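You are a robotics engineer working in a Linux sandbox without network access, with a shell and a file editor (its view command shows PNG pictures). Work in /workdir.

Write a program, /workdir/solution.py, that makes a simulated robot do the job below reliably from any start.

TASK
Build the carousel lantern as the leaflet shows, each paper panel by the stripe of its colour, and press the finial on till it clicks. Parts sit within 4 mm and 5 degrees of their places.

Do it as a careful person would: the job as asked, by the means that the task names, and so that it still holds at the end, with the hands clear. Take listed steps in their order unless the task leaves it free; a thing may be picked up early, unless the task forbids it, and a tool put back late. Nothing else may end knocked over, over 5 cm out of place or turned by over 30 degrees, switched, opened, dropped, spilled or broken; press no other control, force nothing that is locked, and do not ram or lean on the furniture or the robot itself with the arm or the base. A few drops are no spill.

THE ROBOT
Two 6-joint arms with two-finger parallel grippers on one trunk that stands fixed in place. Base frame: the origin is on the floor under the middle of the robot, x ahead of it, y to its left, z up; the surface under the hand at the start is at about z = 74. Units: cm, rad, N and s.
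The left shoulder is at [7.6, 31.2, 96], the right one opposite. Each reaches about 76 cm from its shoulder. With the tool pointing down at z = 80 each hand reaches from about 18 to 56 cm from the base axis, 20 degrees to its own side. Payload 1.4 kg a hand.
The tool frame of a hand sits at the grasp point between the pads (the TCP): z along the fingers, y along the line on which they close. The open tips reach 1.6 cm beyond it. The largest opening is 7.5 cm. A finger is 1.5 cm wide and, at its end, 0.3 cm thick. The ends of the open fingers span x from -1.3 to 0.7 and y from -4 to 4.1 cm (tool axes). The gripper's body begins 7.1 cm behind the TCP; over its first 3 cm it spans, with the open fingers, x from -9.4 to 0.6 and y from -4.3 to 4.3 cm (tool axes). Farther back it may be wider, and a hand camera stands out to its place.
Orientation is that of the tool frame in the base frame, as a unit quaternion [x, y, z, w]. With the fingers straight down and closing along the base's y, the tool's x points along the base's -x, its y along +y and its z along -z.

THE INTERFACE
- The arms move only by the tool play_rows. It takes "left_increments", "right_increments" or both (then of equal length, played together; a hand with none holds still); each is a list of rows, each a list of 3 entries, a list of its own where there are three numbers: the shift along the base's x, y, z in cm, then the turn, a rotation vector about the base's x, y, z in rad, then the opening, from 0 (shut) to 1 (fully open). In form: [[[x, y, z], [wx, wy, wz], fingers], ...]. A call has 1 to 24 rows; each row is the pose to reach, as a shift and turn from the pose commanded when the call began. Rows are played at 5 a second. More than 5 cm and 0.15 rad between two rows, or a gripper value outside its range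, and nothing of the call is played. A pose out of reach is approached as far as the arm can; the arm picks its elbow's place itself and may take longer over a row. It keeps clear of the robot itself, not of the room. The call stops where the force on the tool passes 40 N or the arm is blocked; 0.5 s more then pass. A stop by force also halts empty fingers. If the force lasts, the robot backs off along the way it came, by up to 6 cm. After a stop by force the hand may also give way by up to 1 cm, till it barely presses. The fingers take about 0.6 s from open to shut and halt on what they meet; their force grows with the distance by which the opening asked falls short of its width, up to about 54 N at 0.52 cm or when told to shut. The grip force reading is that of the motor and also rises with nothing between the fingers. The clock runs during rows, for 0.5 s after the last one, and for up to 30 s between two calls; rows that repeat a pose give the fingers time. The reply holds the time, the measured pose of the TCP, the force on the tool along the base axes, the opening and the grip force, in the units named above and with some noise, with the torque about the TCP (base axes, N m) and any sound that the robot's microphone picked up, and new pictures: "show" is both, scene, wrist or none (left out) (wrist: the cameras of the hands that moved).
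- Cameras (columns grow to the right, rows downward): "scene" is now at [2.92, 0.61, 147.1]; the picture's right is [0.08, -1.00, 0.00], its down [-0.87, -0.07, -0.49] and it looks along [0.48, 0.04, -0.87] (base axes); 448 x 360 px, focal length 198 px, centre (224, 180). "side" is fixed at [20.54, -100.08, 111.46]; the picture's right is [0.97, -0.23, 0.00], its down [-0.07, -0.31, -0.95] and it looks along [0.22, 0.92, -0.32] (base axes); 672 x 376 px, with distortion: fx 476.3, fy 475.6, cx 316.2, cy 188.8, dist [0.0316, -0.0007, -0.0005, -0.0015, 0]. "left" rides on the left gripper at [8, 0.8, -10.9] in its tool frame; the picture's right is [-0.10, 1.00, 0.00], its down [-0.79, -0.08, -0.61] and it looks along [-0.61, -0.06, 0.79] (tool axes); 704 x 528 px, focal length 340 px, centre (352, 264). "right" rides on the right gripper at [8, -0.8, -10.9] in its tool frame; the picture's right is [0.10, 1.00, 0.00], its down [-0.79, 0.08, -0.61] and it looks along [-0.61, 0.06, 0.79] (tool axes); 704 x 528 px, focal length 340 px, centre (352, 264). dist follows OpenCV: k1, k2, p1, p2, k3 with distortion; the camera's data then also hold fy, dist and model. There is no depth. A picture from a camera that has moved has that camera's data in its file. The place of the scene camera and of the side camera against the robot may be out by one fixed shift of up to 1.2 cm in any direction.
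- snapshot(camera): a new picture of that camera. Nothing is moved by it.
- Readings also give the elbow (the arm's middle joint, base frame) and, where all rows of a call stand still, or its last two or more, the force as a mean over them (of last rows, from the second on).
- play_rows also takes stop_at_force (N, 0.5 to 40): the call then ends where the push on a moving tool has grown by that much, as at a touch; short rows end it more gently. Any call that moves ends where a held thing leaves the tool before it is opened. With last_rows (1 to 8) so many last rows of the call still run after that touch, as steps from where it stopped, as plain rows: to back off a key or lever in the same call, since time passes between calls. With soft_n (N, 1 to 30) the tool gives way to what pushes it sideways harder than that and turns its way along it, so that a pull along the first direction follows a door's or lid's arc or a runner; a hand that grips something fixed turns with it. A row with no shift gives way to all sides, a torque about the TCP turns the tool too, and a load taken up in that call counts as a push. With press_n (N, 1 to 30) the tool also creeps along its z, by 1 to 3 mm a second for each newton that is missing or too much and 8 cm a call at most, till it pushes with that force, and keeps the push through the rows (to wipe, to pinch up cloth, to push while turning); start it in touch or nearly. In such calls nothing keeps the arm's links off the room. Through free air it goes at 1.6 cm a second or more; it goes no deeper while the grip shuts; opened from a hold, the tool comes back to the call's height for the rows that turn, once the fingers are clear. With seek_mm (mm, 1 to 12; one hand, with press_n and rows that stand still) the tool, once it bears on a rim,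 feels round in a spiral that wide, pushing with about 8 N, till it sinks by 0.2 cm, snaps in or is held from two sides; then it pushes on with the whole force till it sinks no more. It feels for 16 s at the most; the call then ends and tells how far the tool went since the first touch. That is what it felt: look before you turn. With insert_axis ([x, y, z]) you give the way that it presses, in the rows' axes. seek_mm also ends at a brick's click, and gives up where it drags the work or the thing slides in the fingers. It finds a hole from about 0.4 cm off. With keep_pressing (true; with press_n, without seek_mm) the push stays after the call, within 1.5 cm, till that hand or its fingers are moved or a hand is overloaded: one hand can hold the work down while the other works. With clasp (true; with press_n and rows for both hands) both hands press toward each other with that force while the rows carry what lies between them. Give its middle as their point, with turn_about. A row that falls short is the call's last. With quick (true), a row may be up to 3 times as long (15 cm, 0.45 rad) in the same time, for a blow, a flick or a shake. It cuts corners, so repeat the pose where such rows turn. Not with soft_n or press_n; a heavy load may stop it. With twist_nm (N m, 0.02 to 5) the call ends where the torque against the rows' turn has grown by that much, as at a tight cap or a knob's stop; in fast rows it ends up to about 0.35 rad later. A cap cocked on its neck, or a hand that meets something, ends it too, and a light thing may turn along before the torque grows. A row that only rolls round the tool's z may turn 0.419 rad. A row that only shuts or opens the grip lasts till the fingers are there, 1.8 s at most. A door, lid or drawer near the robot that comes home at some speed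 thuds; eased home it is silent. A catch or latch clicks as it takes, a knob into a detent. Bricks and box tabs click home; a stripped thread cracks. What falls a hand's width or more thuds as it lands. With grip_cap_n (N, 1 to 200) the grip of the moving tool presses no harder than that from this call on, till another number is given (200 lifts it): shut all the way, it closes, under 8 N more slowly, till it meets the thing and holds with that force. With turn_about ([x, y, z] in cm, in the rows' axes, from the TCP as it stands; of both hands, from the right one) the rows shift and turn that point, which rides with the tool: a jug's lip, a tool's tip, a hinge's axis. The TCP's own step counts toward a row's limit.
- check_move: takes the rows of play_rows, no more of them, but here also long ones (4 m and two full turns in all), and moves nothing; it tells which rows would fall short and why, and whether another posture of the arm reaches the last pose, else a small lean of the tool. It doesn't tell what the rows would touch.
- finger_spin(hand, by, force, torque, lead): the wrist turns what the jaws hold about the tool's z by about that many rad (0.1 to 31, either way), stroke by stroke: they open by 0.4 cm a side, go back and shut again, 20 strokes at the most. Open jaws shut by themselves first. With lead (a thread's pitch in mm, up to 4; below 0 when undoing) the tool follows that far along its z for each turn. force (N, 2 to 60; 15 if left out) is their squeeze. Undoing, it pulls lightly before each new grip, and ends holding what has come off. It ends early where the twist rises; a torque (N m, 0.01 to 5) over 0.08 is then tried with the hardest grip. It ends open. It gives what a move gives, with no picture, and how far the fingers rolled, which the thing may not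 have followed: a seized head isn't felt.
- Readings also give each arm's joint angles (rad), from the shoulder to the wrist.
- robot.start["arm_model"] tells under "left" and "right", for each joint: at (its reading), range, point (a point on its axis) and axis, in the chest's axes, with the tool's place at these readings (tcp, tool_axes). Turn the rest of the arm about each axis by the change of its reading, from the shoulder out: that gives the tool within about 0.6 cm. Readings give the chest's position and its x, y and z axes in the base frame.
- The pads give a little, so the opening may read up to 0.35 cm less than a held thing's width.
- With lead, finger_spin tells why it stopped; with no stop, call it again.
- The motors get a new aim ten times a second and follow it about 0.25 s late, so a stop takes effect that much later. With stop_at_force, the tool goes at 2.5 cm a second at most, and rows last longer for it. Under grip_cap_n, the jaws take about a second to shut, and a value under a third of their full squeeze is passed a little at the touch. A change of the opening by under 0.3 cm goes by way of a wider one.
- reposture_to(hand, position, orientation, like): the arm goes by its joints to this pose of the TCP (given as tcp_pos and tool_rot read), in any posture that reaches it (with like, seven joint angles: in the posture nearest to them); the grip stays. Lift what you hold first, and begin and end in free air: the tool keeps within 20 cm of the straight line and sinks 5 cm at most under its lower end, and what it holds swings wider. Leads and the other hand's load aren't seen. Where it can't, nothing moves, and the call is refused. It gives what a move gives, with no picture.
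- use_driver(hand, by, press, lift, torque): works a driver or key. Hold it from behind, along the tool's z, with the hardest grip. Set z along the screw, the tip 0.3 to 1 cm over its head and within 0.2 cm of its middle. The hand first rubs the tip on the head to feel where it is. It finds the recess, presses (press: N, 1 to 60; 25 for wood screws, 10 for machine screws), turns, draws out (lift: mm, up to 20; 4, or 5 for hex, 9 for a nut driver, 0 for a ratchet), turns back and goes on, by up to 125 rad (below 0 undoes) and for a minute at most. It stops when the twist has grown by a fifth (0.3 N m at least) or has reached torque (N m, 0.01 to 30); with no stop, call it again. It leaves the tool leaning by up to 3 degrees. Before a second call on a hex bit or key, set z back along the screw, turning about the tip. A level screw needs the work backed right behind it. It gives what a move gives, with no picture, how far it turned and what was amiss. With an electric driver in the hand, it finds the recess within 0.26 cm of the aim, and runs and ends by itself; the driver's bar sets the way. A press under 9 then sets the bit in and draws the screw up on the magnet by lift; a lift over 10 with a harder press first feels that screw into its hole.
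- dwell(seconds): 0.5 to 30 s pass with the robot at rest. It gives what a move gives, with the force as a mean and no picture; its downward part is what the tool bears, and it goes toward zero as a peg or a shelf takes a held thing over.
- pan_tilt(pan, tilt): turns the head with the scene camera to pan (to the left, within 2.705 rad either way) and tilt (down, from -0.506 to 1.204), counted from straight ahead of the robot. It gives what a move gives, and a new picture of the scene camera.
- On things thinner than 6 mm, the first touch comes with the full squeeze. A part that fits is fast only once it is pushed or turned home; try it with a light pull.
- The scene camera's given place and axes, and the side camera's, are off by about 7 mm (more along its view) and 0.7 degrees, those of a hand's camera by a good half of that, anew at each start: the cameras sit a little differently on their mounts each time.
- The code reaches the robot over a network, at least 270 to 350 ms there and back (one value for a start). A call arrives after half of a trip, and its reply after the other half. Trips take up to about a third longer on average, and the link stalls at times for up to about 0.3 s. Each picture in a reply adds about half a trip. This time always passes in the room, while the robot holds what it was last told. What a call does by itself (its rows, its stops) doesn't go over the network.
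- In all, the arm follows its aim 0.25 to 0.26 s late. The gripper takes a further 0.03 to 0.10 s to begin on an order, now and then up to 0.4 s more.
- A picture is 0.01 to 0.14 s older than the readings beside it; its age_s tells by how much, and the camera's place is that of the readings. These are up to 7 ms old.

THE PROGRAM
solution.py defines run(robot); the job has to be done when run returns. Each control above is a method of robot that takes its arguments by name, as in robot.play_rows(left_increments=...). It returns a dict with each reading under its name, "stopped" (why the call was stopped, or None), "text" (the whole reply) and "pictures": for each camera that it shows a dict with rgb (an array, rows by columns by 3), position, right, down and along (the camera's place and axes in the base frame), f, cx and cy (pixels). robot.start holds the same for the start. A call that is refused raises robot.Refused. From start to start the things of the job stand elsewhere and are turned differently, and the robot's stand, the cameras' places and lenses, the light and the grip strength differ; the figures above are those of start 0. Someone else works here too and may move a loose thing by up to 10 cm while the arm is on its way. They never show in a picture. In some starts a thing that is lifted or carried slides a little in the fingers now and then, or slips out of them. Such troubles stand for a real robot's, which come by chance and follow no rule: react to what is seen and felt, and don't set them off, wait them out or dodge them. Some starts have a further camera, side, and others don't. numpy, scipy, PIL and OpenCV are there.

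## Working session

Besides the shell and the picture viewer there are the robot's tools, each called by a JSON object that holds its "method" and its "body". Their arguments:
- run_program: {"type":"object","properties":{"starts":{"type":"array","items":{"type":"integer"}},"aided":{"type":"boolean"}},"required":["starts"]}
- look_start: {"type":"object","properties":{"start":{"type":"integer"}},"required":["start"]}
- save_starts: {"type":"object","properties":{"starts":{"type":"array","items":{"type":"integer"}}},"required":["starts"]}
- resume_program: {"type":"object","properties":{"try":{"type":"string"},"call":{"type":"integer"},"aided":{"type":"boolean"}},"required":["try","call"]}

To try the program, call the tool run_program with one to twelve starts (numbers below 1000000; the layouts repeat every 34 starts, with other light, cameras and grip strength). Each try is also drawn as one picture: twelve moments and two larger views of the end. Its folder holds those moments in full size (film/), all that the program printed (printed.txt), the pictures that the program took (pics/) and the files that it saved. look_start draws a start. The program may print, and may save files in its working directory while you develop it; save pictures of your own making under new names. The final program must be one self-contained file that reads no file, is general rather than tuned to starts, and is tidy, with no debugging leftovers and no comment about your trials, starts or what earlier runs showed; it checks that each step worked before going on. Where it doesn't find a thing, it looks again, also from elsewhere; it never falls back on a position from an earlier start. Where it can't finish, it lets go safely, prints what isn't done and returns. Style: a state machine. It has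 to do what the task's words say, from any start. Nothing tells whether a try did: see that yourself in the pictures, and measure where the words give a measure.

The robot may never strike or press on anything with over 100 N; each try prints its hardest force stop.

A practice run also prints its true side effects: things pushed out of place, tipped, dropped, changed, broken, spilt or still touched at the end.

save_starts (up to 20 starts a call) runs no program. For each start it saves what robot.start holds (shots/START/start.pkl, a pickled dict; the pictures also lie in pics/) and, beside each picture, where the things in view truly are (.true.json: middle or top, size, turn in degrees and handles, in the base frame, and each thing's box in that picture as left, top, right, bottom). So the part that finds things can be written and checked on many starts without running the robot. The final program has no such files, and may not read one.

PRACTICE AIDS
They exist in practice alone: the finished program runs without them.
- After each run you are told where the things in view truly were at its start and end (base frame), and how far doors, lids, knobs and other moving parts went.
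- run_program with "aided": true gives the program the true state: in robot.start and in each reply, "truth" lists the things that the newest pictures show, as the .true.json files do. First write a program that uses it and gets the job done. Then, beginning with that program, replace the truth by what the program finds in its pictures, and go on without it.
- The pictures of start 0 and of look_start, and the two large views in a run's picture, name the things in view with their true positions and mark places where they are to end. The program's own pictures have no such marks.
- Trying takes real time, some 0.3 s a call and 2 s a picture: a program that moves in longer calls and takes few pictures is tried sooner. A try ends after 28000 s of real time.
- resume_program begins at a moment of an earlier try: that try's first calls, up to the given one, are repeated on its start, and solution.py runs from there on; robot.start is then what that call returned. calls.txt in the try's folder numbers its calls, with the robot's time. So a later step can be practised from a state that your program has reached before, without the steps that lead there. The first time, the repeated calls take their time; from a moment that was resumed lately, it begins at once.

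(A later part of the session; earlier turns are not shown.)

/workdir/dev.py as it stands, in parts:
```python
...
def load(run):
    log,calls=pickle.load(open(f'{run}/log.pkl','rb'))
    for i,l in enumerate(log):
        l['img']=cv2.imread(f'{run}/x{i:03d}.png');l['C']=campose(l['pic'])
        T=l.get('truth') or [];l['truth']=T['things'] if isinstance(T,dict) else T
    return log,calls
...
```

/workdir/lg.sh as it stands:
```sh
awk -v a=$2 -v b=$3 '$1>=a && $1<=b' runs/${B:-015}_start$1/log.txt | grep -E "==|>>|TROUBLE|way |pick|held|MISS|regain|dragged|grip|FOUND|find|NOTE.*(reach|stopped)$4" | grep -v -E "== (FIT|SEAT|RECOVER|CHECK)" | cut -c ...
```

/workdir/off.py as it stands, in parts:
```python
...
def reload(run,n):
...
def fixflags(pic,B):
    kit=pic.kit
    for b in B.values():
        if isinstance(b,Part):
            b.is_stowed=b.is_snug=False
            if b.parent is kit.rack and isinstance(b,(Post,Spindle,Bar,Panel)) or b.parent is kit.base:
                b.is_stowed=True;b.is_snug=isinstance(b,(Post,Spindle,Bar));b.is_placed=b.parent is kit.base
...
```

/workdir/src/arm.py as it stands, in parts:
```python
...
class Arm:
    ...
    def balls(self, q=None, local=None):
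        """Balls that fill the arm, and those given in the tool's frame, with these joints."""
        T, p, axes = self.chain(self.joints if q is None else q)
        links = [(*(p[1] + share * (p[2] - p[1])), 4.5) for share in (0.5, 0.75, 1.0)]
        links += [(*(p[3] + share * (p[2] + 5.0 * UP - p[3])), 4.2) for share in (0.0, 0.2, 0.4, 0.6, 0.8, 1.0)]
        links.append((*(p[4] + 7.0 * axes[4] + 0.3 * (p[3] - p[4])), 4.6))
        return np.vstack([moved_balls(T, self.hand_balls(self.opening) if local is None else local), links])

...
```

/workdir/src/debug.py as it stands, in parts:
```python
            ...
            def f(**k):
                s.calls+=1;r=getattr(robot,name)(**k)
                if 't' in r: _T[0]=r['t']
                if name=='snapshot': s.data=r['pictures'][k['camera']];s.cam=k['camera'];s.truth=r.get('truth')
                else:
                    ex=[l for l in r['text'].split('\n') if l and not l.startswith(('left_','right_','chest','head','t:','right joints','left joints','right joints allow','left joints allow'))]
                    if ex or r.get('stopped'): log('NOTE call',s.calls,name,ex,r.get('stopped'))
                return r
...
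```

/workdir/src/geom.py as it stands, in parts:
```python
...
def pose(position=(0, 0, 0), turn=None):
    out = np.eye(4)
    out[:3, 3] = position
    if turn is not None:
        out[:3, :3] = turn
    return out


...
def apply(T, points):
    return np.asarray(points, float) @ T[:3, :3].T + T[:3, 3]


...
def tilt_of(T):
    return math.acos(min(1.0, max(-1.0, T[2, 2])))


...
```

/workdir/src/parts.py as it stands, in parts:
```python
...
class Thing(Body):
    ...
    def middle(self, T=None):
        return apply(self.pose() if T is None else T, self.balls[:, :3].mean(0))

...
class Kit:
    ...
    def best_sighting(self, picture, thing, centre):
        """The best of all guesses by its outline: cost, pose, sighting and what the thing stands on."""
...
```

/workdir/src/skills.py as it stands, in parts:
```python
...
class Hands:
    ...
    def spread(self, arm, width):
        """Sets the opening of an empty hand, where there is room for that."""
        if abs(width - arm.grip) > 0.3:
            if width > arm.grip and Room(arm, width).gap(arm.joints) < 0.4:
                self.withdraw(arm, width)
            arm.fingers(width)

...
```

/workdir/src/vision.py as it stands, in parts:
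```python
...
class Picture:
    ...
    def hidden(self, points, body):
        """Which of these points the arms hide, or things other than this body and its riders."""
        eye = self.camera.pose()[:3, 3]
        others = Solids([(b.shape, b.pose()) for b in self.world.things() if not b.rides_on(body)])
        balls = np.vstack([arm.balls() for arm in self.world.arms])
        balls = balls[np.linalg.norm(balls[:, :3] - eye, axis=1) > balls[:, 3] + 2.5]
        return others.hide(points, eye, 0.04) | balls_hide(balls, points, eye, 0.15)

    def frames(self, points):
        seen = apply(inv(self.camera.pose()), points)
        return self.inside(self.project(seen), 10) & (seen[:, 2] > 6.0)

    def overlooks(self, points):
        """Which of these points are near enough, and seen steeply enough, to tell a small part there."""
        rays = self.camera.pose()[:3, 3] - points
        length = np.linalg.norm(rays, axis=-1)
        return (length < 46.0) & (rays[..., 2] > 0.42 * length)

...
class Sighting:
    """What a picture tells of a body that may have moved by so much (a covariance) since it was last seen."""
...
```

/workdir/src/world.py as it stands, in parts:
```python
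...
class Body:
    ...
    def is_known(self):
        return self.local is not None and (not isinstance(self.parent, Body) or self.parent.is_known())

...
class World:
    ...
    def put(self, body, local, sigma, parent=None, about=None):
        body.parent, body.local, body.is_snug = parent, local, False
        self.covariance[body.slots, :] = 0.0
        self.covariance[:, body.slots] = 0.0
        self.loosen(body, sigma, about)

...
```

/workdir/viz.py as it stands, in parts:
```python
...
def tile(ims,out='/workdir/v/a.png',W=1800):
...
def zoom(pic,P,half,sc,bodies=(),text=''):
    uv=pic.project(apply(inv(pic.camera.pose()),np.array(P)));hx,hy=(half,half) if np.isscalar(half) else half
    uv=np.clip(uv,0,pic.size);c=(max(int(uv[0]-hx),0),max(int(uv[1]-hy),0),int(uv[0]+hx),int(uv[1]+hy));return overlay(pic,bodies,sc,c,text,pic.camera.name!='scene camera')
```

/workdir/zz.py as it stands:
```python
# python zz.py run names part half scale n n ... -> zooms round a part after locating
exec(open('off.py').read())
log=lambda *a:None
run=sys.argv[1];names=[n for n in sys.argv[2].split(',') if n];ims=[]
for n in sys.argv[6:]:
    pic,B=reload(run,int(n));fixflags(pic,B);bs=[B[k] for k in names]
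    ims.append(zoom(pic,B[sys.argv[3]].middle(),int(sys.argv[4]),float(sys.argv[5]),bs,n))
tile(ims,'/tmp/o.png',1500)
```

```bash
cd /workdir; B=015 ./lg.sh 21 1215 1480 '|finial|PIC|lined' | grep -v -E "guess|PIC" | head -90
```

```text
1216     see finial 0.89 chi 2 len 118 sh 0.68 far 0.5 mm[0.7 -0.0 0.2] deg[-0.1 -0.3 0.0]
1216     see finial 0.78 chi 3 len 126 sh 0.65 far 0.7 mm[0.1 -0.0 0.0] deg[0.2 -0.1 -0.0]
1216 >> FIT stir finial mm[-0.6 0.3 -0.2] deg[-1.0 -0.0 0.2] [0.1 1. ]
1221     see finial 0.83 chi 0 len 121 sh 0.70 far 0.7 mm[-1.2 -0.2 0.1] deg[-0.1 -0.1 0.2]
1221     see finial 0.61 chi 10 len 118 sh 0.62 far 1.0 mm[0.6 0.0 -0.0] deg[0.1 0.2 -0.1]
1221   lined [ 2.3 -1.   2.2] [ 0.2  0.3 -0.1]
1226     see finial 0.81 chi 0 len 115 sh 0.68 far 0.3 mm[-0.2 0.1 0.1] deg[0.0 0.1 -0.0]
1226     see finial 0.62 chi 6 len 120 sh 0.63 far 0.3 mm[0.1 0.0 0.0] deg[-0.0 0.1 -0.1]
1226   lined [-0.9  0.1 -0.9] [-0.3  0.9  0.4]
1229     see finial 0.80 chi 2 len 118 sh 0.69 far 0.6 mm[-0.1 -0.2 -0.5] deg[-0.1 0.2 -0.0]
1229     see finial 0.58 chi 12 len 123 sh 0.64 far 0.7 mm[0.2 0.0 0.0] deg[0.3 -0.3 -0.0]
1229   lined [ 0.1 -0.3  1.6] [0.2 0.7 1.1]
1233     see finial 0.92 chi 1 len 120 sh 0.69 far 0.5 mm[-0.2 -0.2 0.3] deg[-0.1 -0.2 0.1]
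1233     see finial 0.77 chi 41 len 121 sh 0.65 far 0.9 mm[-1.9 -0.4 4.3] deg[-0.1 2.9 -0.1]
1233 >> FIT plain finial mm[-0.2 0.8 -2.6] deg[-1.7 1.8 -1.4] [0.1 0.7]
1238     see finial 0.85 chi 1 len 120 sh 0.69 far 1.5 mm[1.3 -0.6 -3.5] deg[-0.1 -3.9 0.9]
1238     see finial 0.56 chi 23 len 117 sh 0.62 far 1.3 mm[1.2 0.5 -0.3] deg[0.8 0.2 -1.0]
1256     see finial 0.73 chi 12 len 124 sh 0.68 far 2.9 mm[-0.9 -1.7 -0.6] deg[-3.2 1.9 -0.8]
1256     see finial 0.61 chi 13 len 129 sh 0.65 far 0.8 mm[0.4 0.1 -0.0] deg[0.2 -0.5 -0.2]
1256   lined [-0.8 -1.   6.3] [2.4 2.6 1.6]
1262     see finial 0.71 chi 5 len 118 sh 0.66 far 1.4 mm[-0.6 -0.7 0.3] deg[-0.4 0.3 -0.1]
1262     see finial 0.68 chi 15 len 136 sh 0.63 far 0.6 mm[0.2 0.1 -0.0] deg[0.0 -0.2 -0.0]
1262   lined [ 0.6  0.6 -0.5] [ 1.4  1.8 -0.1]
1265     see finial 0.78 chi 3 len 122 sh 0.69 far 1.0 mm[-0.3 -0.5 -0.1] deg[-0.2 0.1 -0.2]
1265     see finial 0.59 chi 2 len 117 sh 0.62 far 0.3 mm[0.0 0.0 -0.0] deg[-0.0 0.0 0.0]
1265   lined [-0.1  0.3 -0.2] [ 1.1  1.8 -0.3]
1271     see finial 0.85 chi 2 len 122 sh 0.67 far 0.7 mm[-0.7 -0.2 0.5] deg[-0.2 0.3 -0.0]
1271     see finial 0.73 chi 1 len 119 sh 0.59 far 0.6 mm[0.0 0.0 0.0] deg[-0.0 -0.0 -0.3]
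1271 >> FIT stir finial mm[-1.2 0.4 -0.3] deg[-2.9 -0.9 0.1] [0.1 1. ]
1276     see finial 0.84 chi 0 len 129 sh 0.72 far 0.5 mm[-0.6 0.2 -0.2] deg[0.0 0.4 0.1]
1276     see finial 0.60 chi 11 len 136 sh 0.64 far 1.4 mm[1.3 0.1 -0.1] deg[-0.3 -1.4 -0.0]
1276   lined [ 0.6 -1.6  2.5] [0.7 1.3 0.1]
1279     see finial 0.73 chi 7 len 118 sh 0.67 far 1.4 mm[-0.2 -0.6 0.1] deg[-0.1 -0.0 0.3]
1279     see finial 0.65 chi 1 len 133 sh 0.63 far 0.4 mm[-0.1 0.1 0.0] deg[-0.0 -0.0 0.0]
1279   lined [ 0.1  0.6 -0.2] [ 0.8  1.5 -0.4]
1283     see finial 0.80 chi 1 len 122 sh 0.68 far 0.5 mm[-0.3 -0.1 0.4] deg[-0.1 0.2 -0.2]
1283     see finial 0.69 chi 7 len 124 sh 0.61 far 0.7 mm[-0.1 0.0 0.0] deg[-0.0 -0.1 -0.1]
1283 >> FIT plain finial mm[0.4 -1.2 -0.4] deg[-2.0 -1.2 0.0] [0.1 1. ]
1288     see finial 0.83 chi 0 len 136 sh 0.76 far 0.7 mm[-1.0 0.3 0.4] deg[0.1 0.7 0.0]
1288     see finial 0.69 chi 2 len 129 sh 0.61 far 0.6 mm[0.7 -0.0 -0.1] deg[-0.1 -0.5 -0.0]
1288   lined [ 1.8 -1.1  0.6] [0.  0.1 0.3]
1292     see finial 0.72 chi 2 len 121 sh 0.69 far 0.7 mm[-0.2 -0.1 0.5] deg[0.0 0.1 0.0]
1292     see finial 0.62 chi 1 len 123 sh 0.61 far 0.4 mm[0.0 0.0 -0.0] deg[-0.0 -0.0 -0.0]
1292   lined [-0.1  0.5 -0.4] [0.2 0.6 0.4]
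1298     see finial 0.79 chi 0 len 124 sh 0.68 far 0.7 mm[-1.0 -0.3 0.1] deg[-0.0 0.2 0.0]
1298     MISS base 0.37 chi 8 len 315 sh 0.73 far 1.7 
1298     see finial 0.72 chi 3 len 119 sh 0.61 far 0.8 mm[-0.0 0.0 0.0] deg[-0.0 -0.1 -0.2]
1298 >> FIT stir finial mm[-1.3 -1.0 -0.5] deg[-1.9 0.3 -0.4] [0.2 1. ]
1298 TROUBLE Trouble('the finial does not go into its place')
1302 == BRING finial cpu 246.82
1302 way 0.00 0.00 1 slack 0.00
1304     see finial 0.63 chi 0 len 120 sh 0.60 far 0.5 mm[0.4 0.2 -0.2] deg[0.0 -0.8 -0.1]
1320     see finial 0.74 chi 17 len 111 sh 0.68 far 1.4 mm[-1.7 0.1 0.8] deg[0.0 3.3 0.3]
1320     see finial 0.59 chi 11 len 139 sh 0.64 far 0.8 mm[0.5 0.1 0.1] deg[0.3 -1.3 -0.0]
1324     see finial 0.72 chi 4 len 113 sh 0.67 far 0.9 mm[-0.7 -0.4 -0.5] deg[-0.0 0.0 0.1]
1324     see finial 0.62 chi 5 len 132 sh 0.64 far 0.8 mm[0.1 0.0 0.0] deg[0.1 -0.3 -0.0]
1324   lined [-0.8 -0.4  1. ] [-0.4  0.1  0.3]
1327     see finial 0.75 chi 23 len 113 sh 0.67 far 1.2 mm[-1.0 -0.2 -0.2] deg[0.1 0.3 0.1]
1327     see finial 0.72 chi 6 len 129 sh 0.62 far 0.9 mm[0.1 0.0 0.0] deg[0.1 -0.2 -0.0]
1327   lined [0.7 0.  0.5] [-0.7 -0.5  0.3]
1331     see finial 0.70 chi 0 len 115 sh 0.67 far 0.3 mm[0.3 0.1 0.3] deg[0.0 0.0 -0.0]
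1331     see finial 0.79 chi 6 len 134 sh 0.64 far 0.8 mm[0.1 -0.0 0.0] deg[0.1 -0.1 -0.0]
1331 >> FIT plain finial mm[-0.8 -0.1 -0.1] deg[-0.1 1.1 -0.4] [0.1 1. ]
1336     see finial 0.62 chi 2 len 115 sh 0.68 far 1.4 mm[0.4 -0.3 0.3] deg[0.1 -3.8 0.1]
1336     see finial 0.65 chi 4 len 120 sh 0.63 far 0.6 mm[0.4 -0.0 0.0] deg[0.0 0.2 0.1]
1336   lined [-0.5 -0.6  0. ] [-0.2  4.  -0.1]
1339     see finial 0.53 chi 7 len 116 sh 0.68 far 1.1 mm[-0.5 -0.1 0.0] deg[0.0 -0.3 -0.2]
1339     see finial 0.63 chi 0 len 120 sh 0.63 far 0.5 mm[0.0 -0.0 0.0] deg[0.0 -0.1 0.2]
1339   lined [ 0.8  0.4 -0.5] [-0.4  3.9 -0.6]
1339     see finial 0.55 chi 15 len 116 sh 0.68 far 1.1 mm[-0.2 0.1 0.1] deg[0.0 0.1 0.3]
1339     see finial 0.69 chi 3 len 120 sh 0.63 far 0.6 mm[-0.0 -0.0 0.0] deg[0.1 -0.1 -0.1]
1339   lined [ 0.9  0.3 -0.6] [-0.5  3.9 -0.9]
1346     see finial 0.65 chi 2 len 118 sh 0.68 far 0.7 mm[-0.5 -0.1 0.1] deg[0.1 -0.3 0.1]
1346     MISS base 0.34 chi 0 len 307 sh 0.70 far 0.5 
1346     see finial 0.80 chi 2 len 116 sh 0.62 far 0.9 mm[0.0 -0.0 0.0] deg[0.1 -0.1 -0.1]
1346 >> FIT stir finial mm[-1.3 -0.1 -0.1] deg[-0.9 -3.2 0.5] [0.1 1. ]
1352     see finial 0.58 chi 1 len 116 sh 0.68 far 1.1 mm[-1.7 -0.3 -0.3] deg[-0.2 3.3 -0.1]
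1352     see finial 0.70 chi 14 len 128 sh 0.63 far 1.1 mm[1.0 -0.0 0.1] deg[0.2 -0.1 0.1]
1352   lined [ 1.8 -0.7  2.8] [ 0.2 -2.9  0.1]
1357     see finial 0.73 chi 21 len 116 sh 0.68 far 1.9 mm[-2.4 -0.4 -0.1] deg[0.2 0.7 0.2]
1357     see finial 0.72 chi 1 len 121 sh 0.64 far 0.7 mm[0.0 -0.1 0.0] deg[-0.0 0.0 0.1]
1357   lined [1.2 0.6 1.6] [-0.7 -1.7  0.1]
1360     see finial 0.75 chi 14 len 113 sh 0.67 far 1.0 mm[-0.7 0.1 0.1] deg[0.1 0.2 0.1]
1360     see finial 0.59 chi 5 len 135 sh 0.66 far 0.6 mm[0.1 0.0 -0.0] deg[0.2 -0.2 0.0]
1360   lined [-0.  -0.4 -0.6] [-1.5 -1.3  0.3]
1364     see finial 0.77 chi 0 len 114 sh 0.67 far 0.4 mm[-0.5 -0.2 0.3] deg[-0.0 0.0 0.0]
1364     see finial 0.69 chi 3 len 119 sh 0.63 far 0.7 mm[0.0 -0.0 0.0] deg[-0.0 0.0 -0.0]
1364 >> FIT plain finial mm[-1.0 0.1 0.0] deg[-0.1 2.3 -0.6] [0.1 1. ]
1370     see finial 0.66 chi 0 len 110 sh 0.66 far 0.4 mm[-0.2 -0.4 -0.6] deg[-0.1 0.3 0.0]
1370     see finial 0.67 chi 21 len 125 sh 0.63 far 1.2 mm[1.2 0.1 0.1] deg[0.3 -0.6 -0.1]
```

```bash
cd /workdir; export OMP_NUM_THREADS=1 OPENBLAS_NUM_THREADS=1; awk '$1>=1170 && $1<=1480' runs/015_start21/log.txt | grep -E "PIC|>>|TROUBLE|held|grip|heard|NOTE" | awk '{ if ($2=="PIC") printf "%s%s ", $3, substr($4,1,1); else print "\n" $0}' | cut -c1-150; grep -n "def frame_shape" -A26 src/shapes.py
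```

```text
323l 324r 325l 326r 327l 328r 329l 330r 
1197 >> FIT plain finial mm[-0.2 -0.4 -0.3] deg[-0.8 0.1 -2.8] [0. 1.]
331l 332r 333l 334r 335l 336r 337l 338r 
1216 >> FIT stir finial mm[-0.6 0.3 -0.2] deg[-1.0 -0.0 0.2] [0.1 1. ]
339l 340r 341l 342r 343l 344r 345l 346r 
1233 >> FIT plain finial mm[-0.2 0.8 -2.6] deg[-1.7 1.8 -1.4] [0.1 0.7]
347l 348r 349l 350r 351l 352r 353l 354r 355l 356r 
1271 >> FIT stir finial mm[-1.2 0.4 -0.3] deg[-2.9 -0.9 0.1] [0.1 1. ]
357l 358r 359l 360r 361l 362r 
1283 >> FIT plain finial mm[0.4 -1.2 -0.4] deg[-2.0 -1.2 0.0] [0.1 1. ]
363l 364r 365l 366r 367l 368r 
1298 >> FIT stir finial mm[-1.3 -1.0 -0.5] deg[-1.9 0.3 -0.4] [0.2 1. ]

1298 TROUBLE Trouble('the finial does not go into its place')
369r 370l 371r 372l 373r 374l 375r 376l 377r 
1331 >> FIT plain finial mm[-0.8 -0.1 -0.1] deg[-0.1 1.1 -0.4] [0.1 1. ]
378l 379r 380l 381r 382l 383r 384l 385r 
1346 >> FIT stir finial mm[-1.3 -0.1 -0.1] deg[-0.9 -3.2 0.5] [0.1 1. ]
386l 387r 388l 389r 390l 391r 392l 393r 
1364 >> FIT plain finial mm[-1.0 0.1 0.0] deg[-0.1 2.3 -0.6] [0.1 1. ]
394l 395r 396l 397r 398l 399r 
1380 >> FIT stir finial mm[-1.2 0.2 -0.3] deg[-1.1 0.2 1.0] [0.1 1. ]
400l 401r 402l 403r 404l 405r 406l 407r 408l 409r 
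1408 >> FIT plain finial mm[-1.2 -0.8 0.2] deg[-0.0 0.4 -0.5] [0.1 1. ]
410l 411r 412l 413r 414l 415r 416l 417r 
1444 >> FIT stir finial mm[-1.8 -2.4 0.8] deg[-6.7 0.2 0.0] [0.3 1.1]

1444 TROUBLE Trouble('the finial does not go into its place')
418r 419l 420r 421l 422r 
273:def frame_shape():
274-    """The origin is in the middle of its underside."""
275-    s, top = Shape(), FRAME_THICKNESS
276-    for _ in s.quarters():
277-        s.box((5.9, -8.4, 0), (8.4, 8.4, top))
278-        s.box((0, -0.9, 0), (5.9, 0.9, top))
279-        for z, rise in ((0, 1), (top, -1)):
280-            s.line((8.4, -8.4, z), (8.4, 8.4, z), (-1, 0, rise), "sheen")
281-            s.square(0.9, 5.9, 0.9, 5.9, z, "sheen", -1)
282-            s.ring(0.43, z, "sheen", (SOCKET, SOCKET), -1)
283-        s.patch([7.2], [-7.8, -5, -2.5, 0, 2.5, 5], [top], "sheen")
284-        s.patch([2.2, 4.2], [0], [top], "sheen")
285-        s.patch([2.6, 4.2], [2.6, 4.2], [top], "sheen", -0.7)
286-        s.patch([10], [-7, -2.5, 2.5, 7], [0.4], "sheen", -0.7)
287-    s.turned([(0.39, top), (0.39, top + 0.85), (0.29, top + 1.0), (0, top + 1.0)], "bamboo")
288-    return s.done()
289-
290-
291-def finial_shape():
292-    s = Shape()
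293-    s.turned([(0, 0), (1.0, 0), (1.0, 1.1), (1.36, 1.6), (1.4, 2.05), (1.34, 2.45), (0.19, 4.0), (0, 4.0)], "gold")
294-    for radius, z, count in ((0.85, 0.2, 9), (0.85, 0.9, 6), (1.2, 1.7, 9), (1.15, 2.4, 9), (0.6, 3.1, 6), (0.1, 3.75, 3)):
295-        s.halo(radius, z, "gold", count=count)
296-    for radius, z in ((2.4, 0.2), (2.6, 2.0), (1.9, 3.8)):
297-        s.halo(radius, z, "gold", -0.8, 8)
298-    return s.done()
299-
```

```bash
cd /workdir; export OMP_NUM_THREADS=1 OPENBLAS_NUM_THREADS=1; awk '$1>=1440' runs/015_start21/log.txt | grep -E "PIC|>>|TROUBLE|held|grip|heard|NOTE" | awk '{ if ($2=="PIC") printf "%s%s ", $3, substr($4,1,1); else print "\n" $0}' | cut -c1-150;  python zz.py 015_21 "finial,top frame" finial 55 3.2 345 346 359 360 361 362 376 377
```

```text
416l 417r 
1444 >> FIT stir finial mm[-1.8 -2.4 0.8] deg[-6.7 0.2 0.0] [0.3 1.1]

1444 TROUBLE Trouble('the finial does not go into its place')
418r 419l 420r 421l 422r 423l 424r 425l 426r 427l 428r 429l 430r 
1511 >> FIT plain finial mm[-0.4 0.1 -0.6] deg[-1.3 -1.5 -0.1] [0.  0.9]
431l 432r 433l 434r 435l 436r 
1524 >> FIT stir finial mm[-0.1 0.2 -0.3] deg[-1.7 1.4 1.0] [0. 1.]
437l 438r 439l 440r 
1533 >> FIT plain finial mm[-0.4 1.0 -0.4] deg[-1.6 -0.3 -0.4] [0.1 1. ]
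441l 442r 443l 444r 445l 446r 
1566 NOTE call 908 play_rows ['heard: snap'] None
447l 448r 
1566 >> FIT stir finial mm[2.3 -0.2 -9.6] deg[-3.0 -1.0 -2.8] [0.2 0. ]
449l 450r 451r 452l 
1576 >> CHECK finial [True, True] mm[0.8 0.5 0.2] deg[-0.0 0.0 0.0]
453l 454l 455l 456l 
1606 grip rack's bar 3.18 51.20
457l 458l 459l 460r 
1641 >> END green panel mm[-0.2 0.7 0.6] deg[0.1 0.0 -0.2]

1641 >> END red panel mm[-0.6 0.2 -0.3] deg[0.1 -1.2 0.2]

1641 >> END blue panel mm[-0.1 -0.4 0.2] deg[-0.1 0.1 0.3]

1641 >> END yellow panel mm[-0.5 -0.6 0.1] deg[-0.1 0.4 -0.0]

1641 >> END top frame mm[-0.3 0.6 0.7] deg[-0.0 0.0 0.1]

1641 >> END finial mm[0.8 0.5 0.2] deg[0.3 0.1 0.0]
```

View /tmp/o.png

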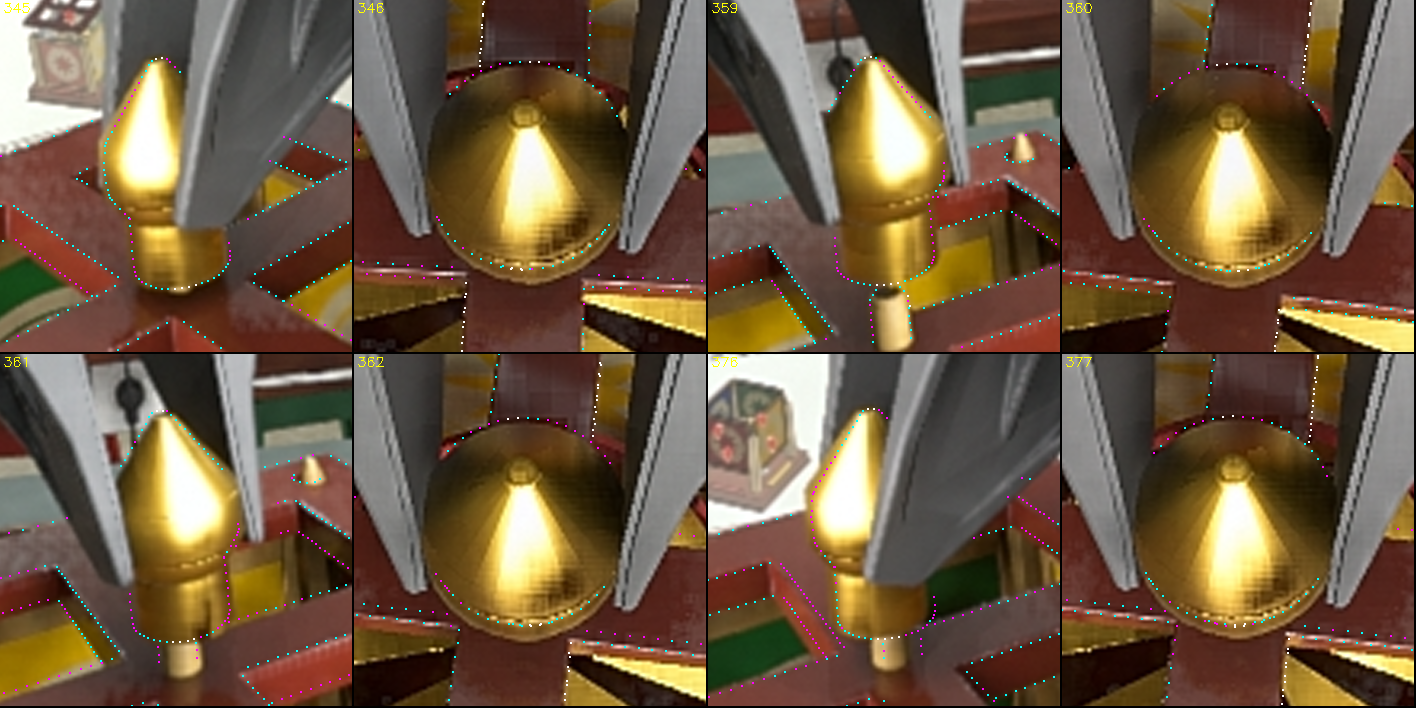

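```bash
cd /workdir; sed -n 1,135p src/shapes.py; grep -n "def trunk_shape" -A16 src/shapes.py; grep -n "def light_shape" -A18 src/shapes.py
```

```text
# ---------------------------------------------------------------- what the things look like

# Hue and its half width (degrees), then the ranges of saturation and of brightness.
TONES = {
    "any": (0, 360, 0.0, 1.0, 0.0, 1.0),
    "lacquer": (3, 16, 0.33, 1.0, 0.10, 0.70),
    "red": (358, 13, 0.45, 1.0, 0.52, 1.0),
    "green": (132, 28, 0.33, 1.0, 0.20, 1.0),
    "blue": (222, 18, 0.42, 1.0, 0.25, 1.0),
    "yellow": (49, 9, 0.58, 1.0, 0.55, 1.0),
    "gold": (45, 11, 0.62, 1.0, 0.18, 1.0),
    "brass": (45, 9, 0.53, 1.0, 0.4, 1.0),
    "sheen": (4, 18, 0.08, 1.0, 0.10, 0.95),
    "bamboo": (41, 14, 0.16, 0.72, 0.25, 1.0),
    "white": (0, 360, 0.0, 0.14, 0.88, 1.0),
    "paper": (0, 360, 0.0, 0.16, 0.58, 1.0),
    "slate": (150, 72, 0.0, 0.33, 0.15, 0.62),
}
TONE_NAMES = list(TONES)
TONE_TABLE = np.array(list(TONES.values()), np.float32)
EDGE_STEP, FINE_STEP = 0.22, 0.14


class Shape:
    """Solids that block and hide, edges to measure, and coloured spots to search by."""

    def __init__(self):
        self.turn = np.eye(3)
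        self.solids, self.lines, self.rounds, self.spots = [], [], [], []

    def quarters(self):
        """What is added in the loop over this is repeated on all four sides."""
        for k in range(4):
            self.turn = rot_z(k * QUARTER).round()
            yield k
        self.turn = np.eye(3)

    def box(self, low, high, is_round=False):
        low, high = np.array(low, float), np.array(high, float)
        self.solids.append([*self.turn @ (low + high) / 2, *abs(self.turn @ (high - low)) / 2, is_round])

    def drum(self, radius, bottom, top, at=(0, 0)):
        self.box((at[0] - radius, at[1] - radius, bottom), (at[0] + radius, at[1] + radius, top), True)

    def edge(self, points, tangents, inward, tone):
        columns = [np.broadcast_to(v, points.shape) @ self.turn.T for v in (points, tangents, inward)]
        marks = np.tile([TONE_NAMES.index(tone), len(self.lines)], (len(points), 1))
        self.lines.append(np.hstack(columns + [marks]))

    def line(self, a, b, inward, tone):
        a, b = np.array(a, float), np.array(b, float)
        count = max(1, min(40, int((np.linalg.norm(b - a) - 0.2) / EDGE_STEP)))
        shares = (np.arange(count)[:, None] + 1.0) / (count + 1.0)
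        self.edge(a + shares * (b - a), (b - a) / (count + 1.0), np.array(inward, float), tone)

    def ring(self, radius, z, tone, at=(0, 0), inward=1.0, rise=0.0):
        count = max(10, min(72, int(2 * math.pi * radius / EDGE_STEP)))
        turns = np.arange(count) * 2 * math.pi / count
        out = np.stack([np.cos(turns), np.sin(turns), 0 * turns], 1)
        self.edge(radius * out + [*at, z], np.cross(UP, out) * 2 * math.pi * radius / count,
                  rise * UP - inward * out, tone)

    def outline(self, corners, tone, inward=1.0):
        corners = np.array(corners, float)
        for a, b in zip(corners, np.roll(corners, -1, 0)):
            self.line(a, b, inward * unit(corners.mean(0) - (a + b) / 2), tone)

    def square(self, x0, x1, y0, y1, z, tone, inward=1.0):
        self.outline([(x0, y0, z), (x1, y0, z), (x1, y1, z), (x0, y1, z)], tone, inward)

    def block(self, low, high, tone):
        self.box(low, high)
        ends = np.array([low, high], float)
        for axis in range(3):
            for i, j in itertools.product((0, 1), repeat=2):
                a = ends[np.roll([0, i, j], axis), [0, 1, 2]]
                b = ends[np.roll([1, i, j], axis), [0, 1, 2]]
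                self.line(a, b, np.sign(ends.mean(0) - (a + b) / 2), tone)

    def turned(self, profile, tone, at=(0, 0)):
        """A round piece, by the (radius, z) corners of its profile from below."""
        self.rounds.append((np.array(profile, float), TONE_NAMES.index(tone), np.array([*at, 0.0])))
        for (r0, z0), (r1, z1) in zip(profile, profile[1:]):
            if z1 > z0:
                self.drum(min(r0, r1), z0, z1, at)

    def patch(self, xs, ys, zs, tone, weight=1.0):
        points = np.array(list(itertools.product(xs, ys, zs)), float) @ self.turn.T
        self.spots += [[*p, TONE_NAMES.index(tone), weight] for p in points]

    def halo(self, radius, z, tone, weight=1.0, count=10):
        for turn in np.arange(count) * 2 * math.pi / count:
            self.patch([radius * math.cos(turn)], [radius * math.sin(turn)], [z], tone, weight)

    def done(self):
        self.solids = np.array(self.solids, float)
        self.spots = np.array(self.spots, float).reshape(-1, 5)
        self.lines = np.vstack(self.lines) if self.lines else np.zeros((0, 11))
        return self

    def edges(self, eye):
        """Rows of point, tangent, inward, tone and edge number, with the round pieces' outlines."""
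        rows = [self.lines]
        number = self.lines[-1, 10] if len(self.lines) else 0
        for profile, tone, at in self.rounds:
            for side in (-1, 1):
                number += 1
                for part in silhouette(profile, eye - at, side):
                    rows.append(np.hstack([part[:, :3] + at, part[:, 3:], np.tile([tone, number], (len(part), 1))]))
        return np.vstack(rows)


def silhouette(profile, eye, side):
    """The lines and arcs where one side of a round piece turns away from the eye: point, tangent, inward."""
    bearing, apart = math.atan2(eye[1], eye[0]), max(math.hypot(eye[0], eye[1]), 1e-6)
    rise = np.diff(profile, axis=0)
    cosines = (profile[:-1, 0] + rise[:, 0] * (eye[2] - profile[:-1, 1]) / np.maximum(rise[:, 1], 1e-9)) / apart
    limits = np.arccos(np.clip(cosines, -1.0, 1.0))
    normals = rise[:, ::-1] * [1.0, -1.0] / np.linalg.norm(rise, axis=1)[:, None]
    for k, (radius, z) in enumerate(profile[:-1]):
        if abs(cosines[k]) < 0.95:
            out = rot_z(bearing + side * limits[k])[:, 0]
            count = max(1, int(np.linalg.norm(rise[k]) / FINE_STEP))
            step = (rise[k, 0] * out + rise[k, 1] * UP) / count
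            points = radius * out + z * UP + (np.arange(count)[:, None] + 0.5) * step
            yield np.hstack([points, np.tile([*step, *-out], (count, 1))])
        count = int(abs(limits[k] - limits[k - 1]) * radius / FINE_STEP + 0.5)
        if k > 0 and count and normals[k] @ rise[k - 1] > 0:
            step = (limits[k] - limits[k - 1]) / count
            turns = bearing + side * (limits[k - 1] + (np.arange(count) + 0.5) * step)
            out = np.stack([np.cos(turns), np.sin(turns), 0 * turns], 1)
            normal = normals[k] + normals[k - 1]
            yield np.hstack([radius * out + z * UP, np.cross(UP, out) * radius * step,
327:def trunk_shape():
328-    """The robot's trunk, and the level in front of it that the hands stay above."""
329-    s = Shape()
330-    s.box((17, -110, 60), (110, 110, TABLE_Z - 0.2))
331-    s.box((-10, -47, 79.2), (16.9, 47, 87.4))
332-    s.box((-3, -3, 86), (3, 3, 135))
333-    for y in (-30, 30):
334-        s.drum(4.5, 86, 100, (6, y))
335-    return s.done()
243:def light_shape():
244-    s = Shape()
245-    s.turned([(0, 0.08), (1.78, 0.08), (1.78, 1.77)], "any")
246-    s.ring(1.8, 1.77, "paper")
247-    for tone in ("white", "paper"):
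248-        s.halo(0.5, 1.77, tone, count=4)
249-        s.halo(1.3, 1.77, tone, count=8)
250-        s.halo(3.2, 1.0, tone, -1.0, 12)
251-    return s.done()
252-
253-
254-def carousel_shape():
255-    """The origin is where it bears on the spindle, level with the ring's upper rim."""
256-    s = Shape()
257-    s.drum(4.45, -0.5, -0.2)
258-    s.ring(4.7, 0, "red", rise=-1.0)
259-    s.ring(4.5, 0, "red", inward=-1.0)
260-    s.turned([(0, -0.6), (4.7, -0.6), (4.7, 0)], "red")
261-    s.solids.pop()
```

```bash
cd /workdir; export OMP_NUM_THREADS=1 OPENBLAS_NUM_THREADS=1; cat > t49.py <<'E'
exec(open('off.py').read())
log=lambda *a:None
ims=[]
for a in sys.argv[1:]:
    run,n=a.split(':')
    pic,B=reload(run,int(n));fixflags(pic,B);kit=pic.kit;f=B['finial']
    if not f.is_known() or run=='015_24': kit.world.put(f,pose([37.6,-38.4,74.85]),np.zeros(6))
    best=max((Sighting(pic,f,f.spread((.2,.2,.2,.02,.02,.02))) for k in range(5)),key=lambda s:s.found)
    kit.world.put(f,pic.camera.pose()@best.seen,np.zeros(6))
    d=np.linalg.norm(best.seen[:3,3]);print(a,best.found,d)
    h=int(2.3*340/d)
    im=zoom(pic,f.middle(),h,240/h,[f],n)
    ims.append(im)
tile(ims,'/tmp/o.png',1500)
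E
python t49.py 015_24:27 015_24:26 015_21:359 015_21:360 015_21:452 015_21:451
```

```text
015_24:27 0.8467027889625727 23.495034256276174
015_24:26 0.9435102103414686 23.909892372436612
015_21:359 0.7687667237248688 25.75663766730499
015_21:360 0.66647191744258 16.849414604206864
015_21:452 0.8139474309473982 26.652719046199262
015_21:451 0.7048610384757854 20.097025943666658
```

View /tmp/o.png

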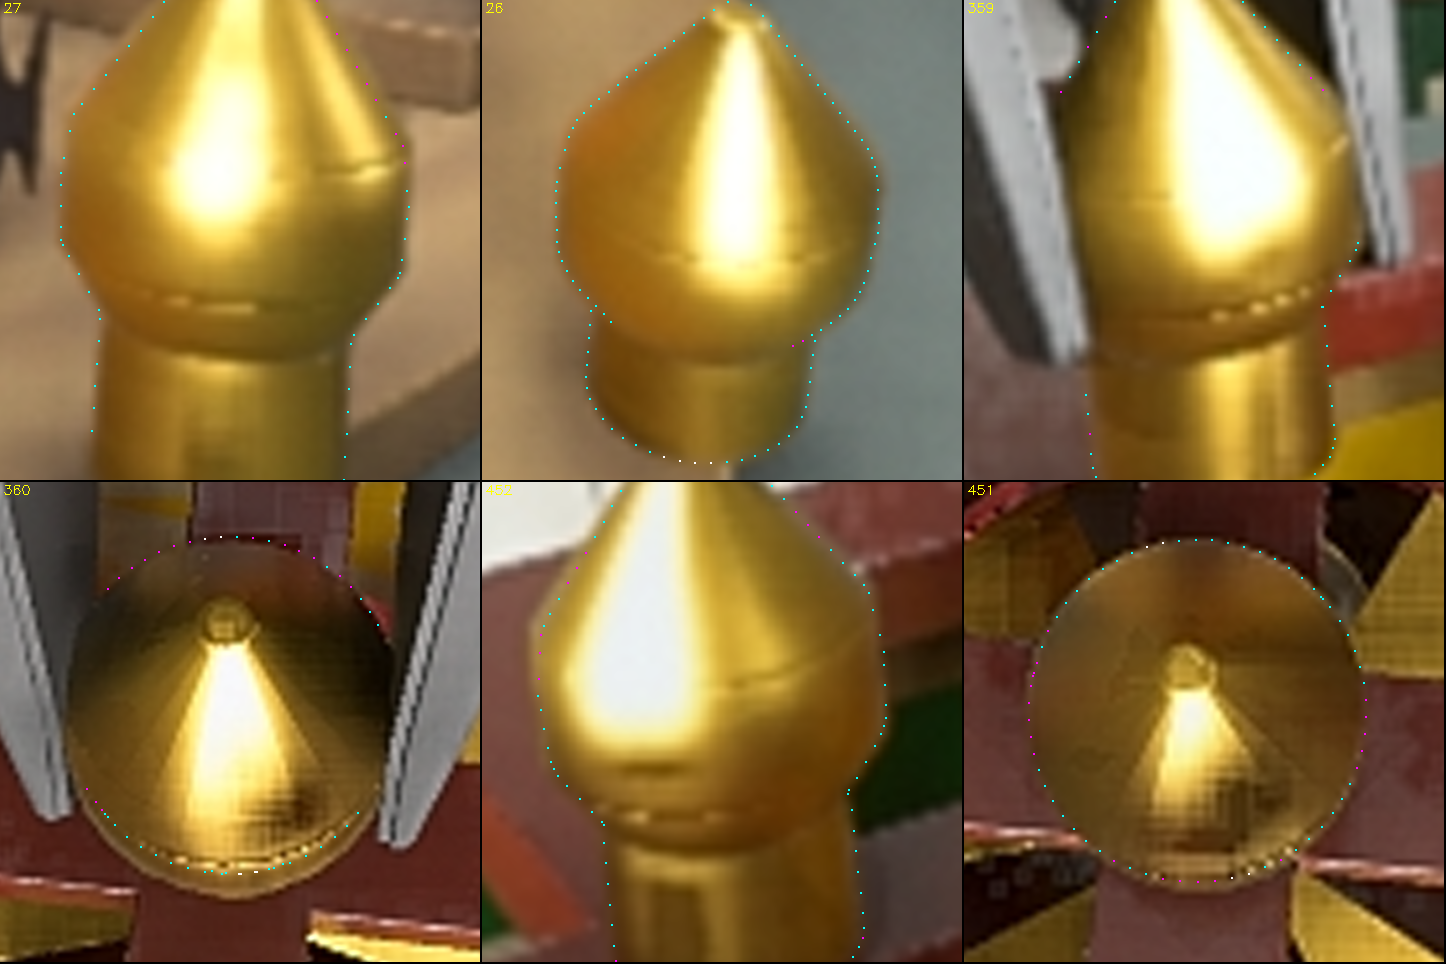

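```bash
cd /workdir; export OMP_NUM_THREADS=1 OPENBLAS_NUM_THREADS=1; cat > t50.py <<'E'
# finial discovery test: builds /tmp/fin.json (list of run,n,ref pose, in view?) 
exec(open('off.py').read())
log=lambda *a:None
out=[]
for run in sorted(glob.glob('runs/01[45]_start*')):
    L=open(run+'/log.txt').read().splitlines();last=None;pics=[];ref=None
    for l in L:
        w=l.split()
        if len(w)>3 and w[1]=='PIC':
            last=int(w[2])
            if w[3]!='scene': pics.append(last)
        if 'grip finial' in l:
            pic,B=reload(run,last);ref=B['finial'].pose();break
    if '015_start24' in run: ref=pose([37.6,-38.4,74.85])
    if ref is None: continue
    good=[]
    for n in pics[:45]+pics[-2:]:
        pic,B=reload(run,n);fixflags(pic,B);f=B['finial']
        if not B['base'].is_known(): continue
        pts=apply(ref,f.balls[:,:3])
        if pic.frames(pts).all() and pic.overlooks(ref[:3,3]) and pic.hidden(pts,f).mean()<.2: good.append(n)
    print(run,ref[:3,3],round(np.degrees(tilt_of(ref))),good,flush=True)
    out+=[(run,n,ref.tolist()) for n in good]
json.dump(out,open('/tmp/fin.json','w'))
E
python t50.py
```

```text
runs/014_start1 [ 42.341 -30.218  74.801] 0 [4, 281, 282]
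runs/014_start10 [ 31.396 -22.602  74.061] 0 [2, 3, 4, 11, 12, 13, 14, 15, 520, 521]
runs/014_start12 [ 36.771 -27.077  74.804] 1 [4, 393, 394]
runs/014_start14 [ 35.081 -19.44   74.829] 0 [2, 3, 21, 22, 40, 41, 42, 575, 576]
runs/014_start2 [ 30.904 -19.062  74.926] 1 [2, 4, 39, 40, 41, 43, 45, 345, 346]
runs/014_start3 [ 29.308 -28.373  74.787] 2 [4, 299, 300]
runs/014_start4 [ 34.348 -26.784  74.861] 0 [10, 16, 395, 396]
runs/014_start5 [ 31.548 -22.61   74.018] 0 [2, 3, 414, 415]
runs/014_start7 [ 31.582 -36.868  74.025] 0 [3, 687, 688]
runs/015_start11 [ 30.931 -35.025  74.838] 9 [4, 13, 44, 580, 581]
runs/015_start13 [ 46.514 -26.845  74.817] 0 [4, 9, 10, 11, 12, 13, 387, 388]
runs/015_start15 [ 38.224 -19.659  73.979] 0 [2, 3, 4, 9, 10, 11, 40, 42, 44, 46, 364, 365]
runs/015_start16 [ 34.491 -20.909  74.784] 0 [4, 7, 9, 10, 11, 295, 296]
runs/015_start17 [ 35.625 -30.867  74.867] 1 [3, 4, 7, 35, 37, 47, 322, 323]
runs/015_start19 [ 33.746 -35.199  74.822] 12 [2, 3, 16, 17, 18, 19, 20, 33, 34, 37, 38, 39, 40, 47, 49, 353, 354]
runs/015_start20 [ 24.985 -30.407  73.928] 0 [2, 9, 266, 267]
runs/015_start21 [ 22.028 -20.202  74.02 ] 0 [2, 4, 13, 19, 317, 318]
runs/015_start22 [ 43.117 -21.842  74.887] 0 [2, 3, 4, 7, 19, 425, 426]
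runs/015_start24 [ 37.6  -38.4   74.85] 0 [16, 23, 24, 25, 26, 35]
runs/015_start6 [ 35.094 -26.09   74.829] 0 [4, 12, 18, 341, 342]
runs/015_start9 [ 32.201 -23.634  74.799] 0 [3, 4, 7, 12, 13, 14, 23, 24, 26, 28, 30, 32, 34, 35, 42, 310, 311]
```

```bash
cd /workdir; export OMP_NUM_THREADS=1 OPENBLAS_NUM_THREADS=1; cp -r src old/src6_before 2>/dev/null; cat > t51.py <<'E'
exec(open('off.py').read())
log=lambda *a:None
items=json.load(open('/tmp/fin.json'));part=int(sys.argv[1]);res=collections.Counter();t0=time.time()
if len(sys.argv)>2: exec(open(sys.argv[2]).read())
for run,n,ref in items[part::2]:
    ref=np.array(ref);ref[:3,:3]=np.eye(3)
    pic,B=reload(run,n);fixflags(pic,B);kit=pic.kit;f=B['finial'];f.parent=None;f.local=None
    cost,*found=kit.best_sighting(pic,f,None)
    if not found: r='none';d=''
    else:
        W=pic.camera.pose()@found[1].seen;e=np.linalg.norm(f.middle(W)-f.middle(ref));tl=np.degrees(tilt_of(W))
        r='ok' if e<1.0 and tl<6 else 'tilted' if e<1.5 and tl<45 else 'lying' if e<3 else 'else';d='%.1f cm %.0f deg cost %.2f f %.2f'%(e,tl,cost,found[1].found)
    res[r]+=1
    if r!='ok': print(run[5:],n,r,d,flush=True)
print(dict(res),time.time()-t0)
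E
python t51.py 0 > /tmp/a0 & python t51.py 1 > /tmp/a1; wait; cat /tmp/a0 /tmp/a1
```

```text
014_start10 11 none 
014_start10 13 none 
014_start10 521 none 
014_start2 43 lying 1.8 cm 90 deg cost -0.03 f 0.58
014_start2 345 none 
014_start3 300 lying 1.0 cm 56 deg cost 0.04 f 0.73
014_start5 3 none 
015_start13 9 none 
015_start13 11 none 
015_start15 9 none 
015_start15 365 none 
015_start16 7 tilted 1.1 cm 0 deg cost -0.13 f 0.83
015_start16 10 none 
015_start19 2 lying 2.5 cm 1 deg cost -0.24 f 0.85
015_start19 16 none 
015_start19 18 tilted 0.5 cm 25 deg cost -0.16 f 0.86
015_start19 34 lying 1.7 cm 138 deg cost -0.09 f 0.68
015_start19 38 tilted 0.5 cm 15 deg cost -0.16 f 0.83
015_start19 40 tilted 0.6 cm 16 deg cost -0.07 f 0.76
015_start19 354 tilted 0.3 cm 22 deg cost -0.00 f 0.57
015_start20 9 none 
015_start20 267 none 
015_start22 425 none 
015_start24 16 lying 1.9 cm 124 deg cost -0.03 f 0.65
015_start24 24 lying 0.5 cm 45 deg cost -0.15 f 0.74
015_start24 26 lying 0.4 cm 49 deg cost -0.10 f 0.72
015_start9 12 lying 2.5 cm 131 deg cost -0.14 f 0.76
{'ok': 48, 'none': 14, 'lying': 8, 'tilted': 5} 105.14461660385132
014_start10 2 lying 2.9 cm 1 deg cost -0.37 f 0.92
014_start10 14 none 
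014_start10 520 none 
014_start14 3 tilted 1.2 cm 0 deg cost -0.25 f 0.87
014_start14 22 lying 1.2 cm 90 deg cost 0.06 f 0.49
014_start2 2 lying 1.7 cm 0 deg cost -0.32 f 0.89
014_start2 346 else 3.4 cm 117 deg cost 0.01 f 0.73
014_start3 299 none 
014_start4 10 lying 1.2 cm 75 deg cost 0.00 f 0.59
014_start4 395 lying 1.2 cm 106 deg cost 0.09 f 0.54
015_start13 4 lying 1.3 cm 90 deg cost -0.06 f 0.74
015_start13 10 none 
015_start13 12 none 
015_start15 2 lying 1.7 cm 4 deg cost -0.33 f 0.93
015_start15 10 none 
015_start15 364 none 
015_start16 9 else 28.6 cm 90 deg cost -0.10 f 0.57
015_start19 17 lying 1.4 cm 138 deg cost 0.08 f 0.58
015_start19 19 lying 0.7 cm 68 deg cost 0.07 f 0.54
015_start19 33 tilted 0.5 cm 14 deg cost -0.16 f 0.75
015_start19 37 lying 2.1 cm 17 deg cost -0.11 f 0.47
015_start19 47 tilted 0.2 cm 7 deg cost -0.30 f 0.93
015_start19 353 lying 1.6 cm 111 deg cost 0.02 f 0.65
015_start20 2 else 3.1 cm 1 deg cost -0.39 f 0.89
015_start20 266 none 
015_start21 2 tilted 1.5 cm 0 deg cost -0.39 f 0.94
015_start21 13 none 
015_start22 2 else 6.0 cm 70 deg cost -0.04 f 0.58
015_start22 426 lying 0.4 cm 90 deg cost -0.01 f 0.62
015_start24 23 else 3.1 cm 133 deg cost 0.01 f 0.58
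015_start24 25 tilted 0.9 cm 11 deg cost -0.07 f 0.49
015_start24 35 none 
015_start9 7 tilted 0.3 cm 38 deg cost -0.16 f 0.75
{'ok': 42, 'lying': 12, 'none': 10, 'tilted': 6, 'else': 5} 109.55925297737122
```

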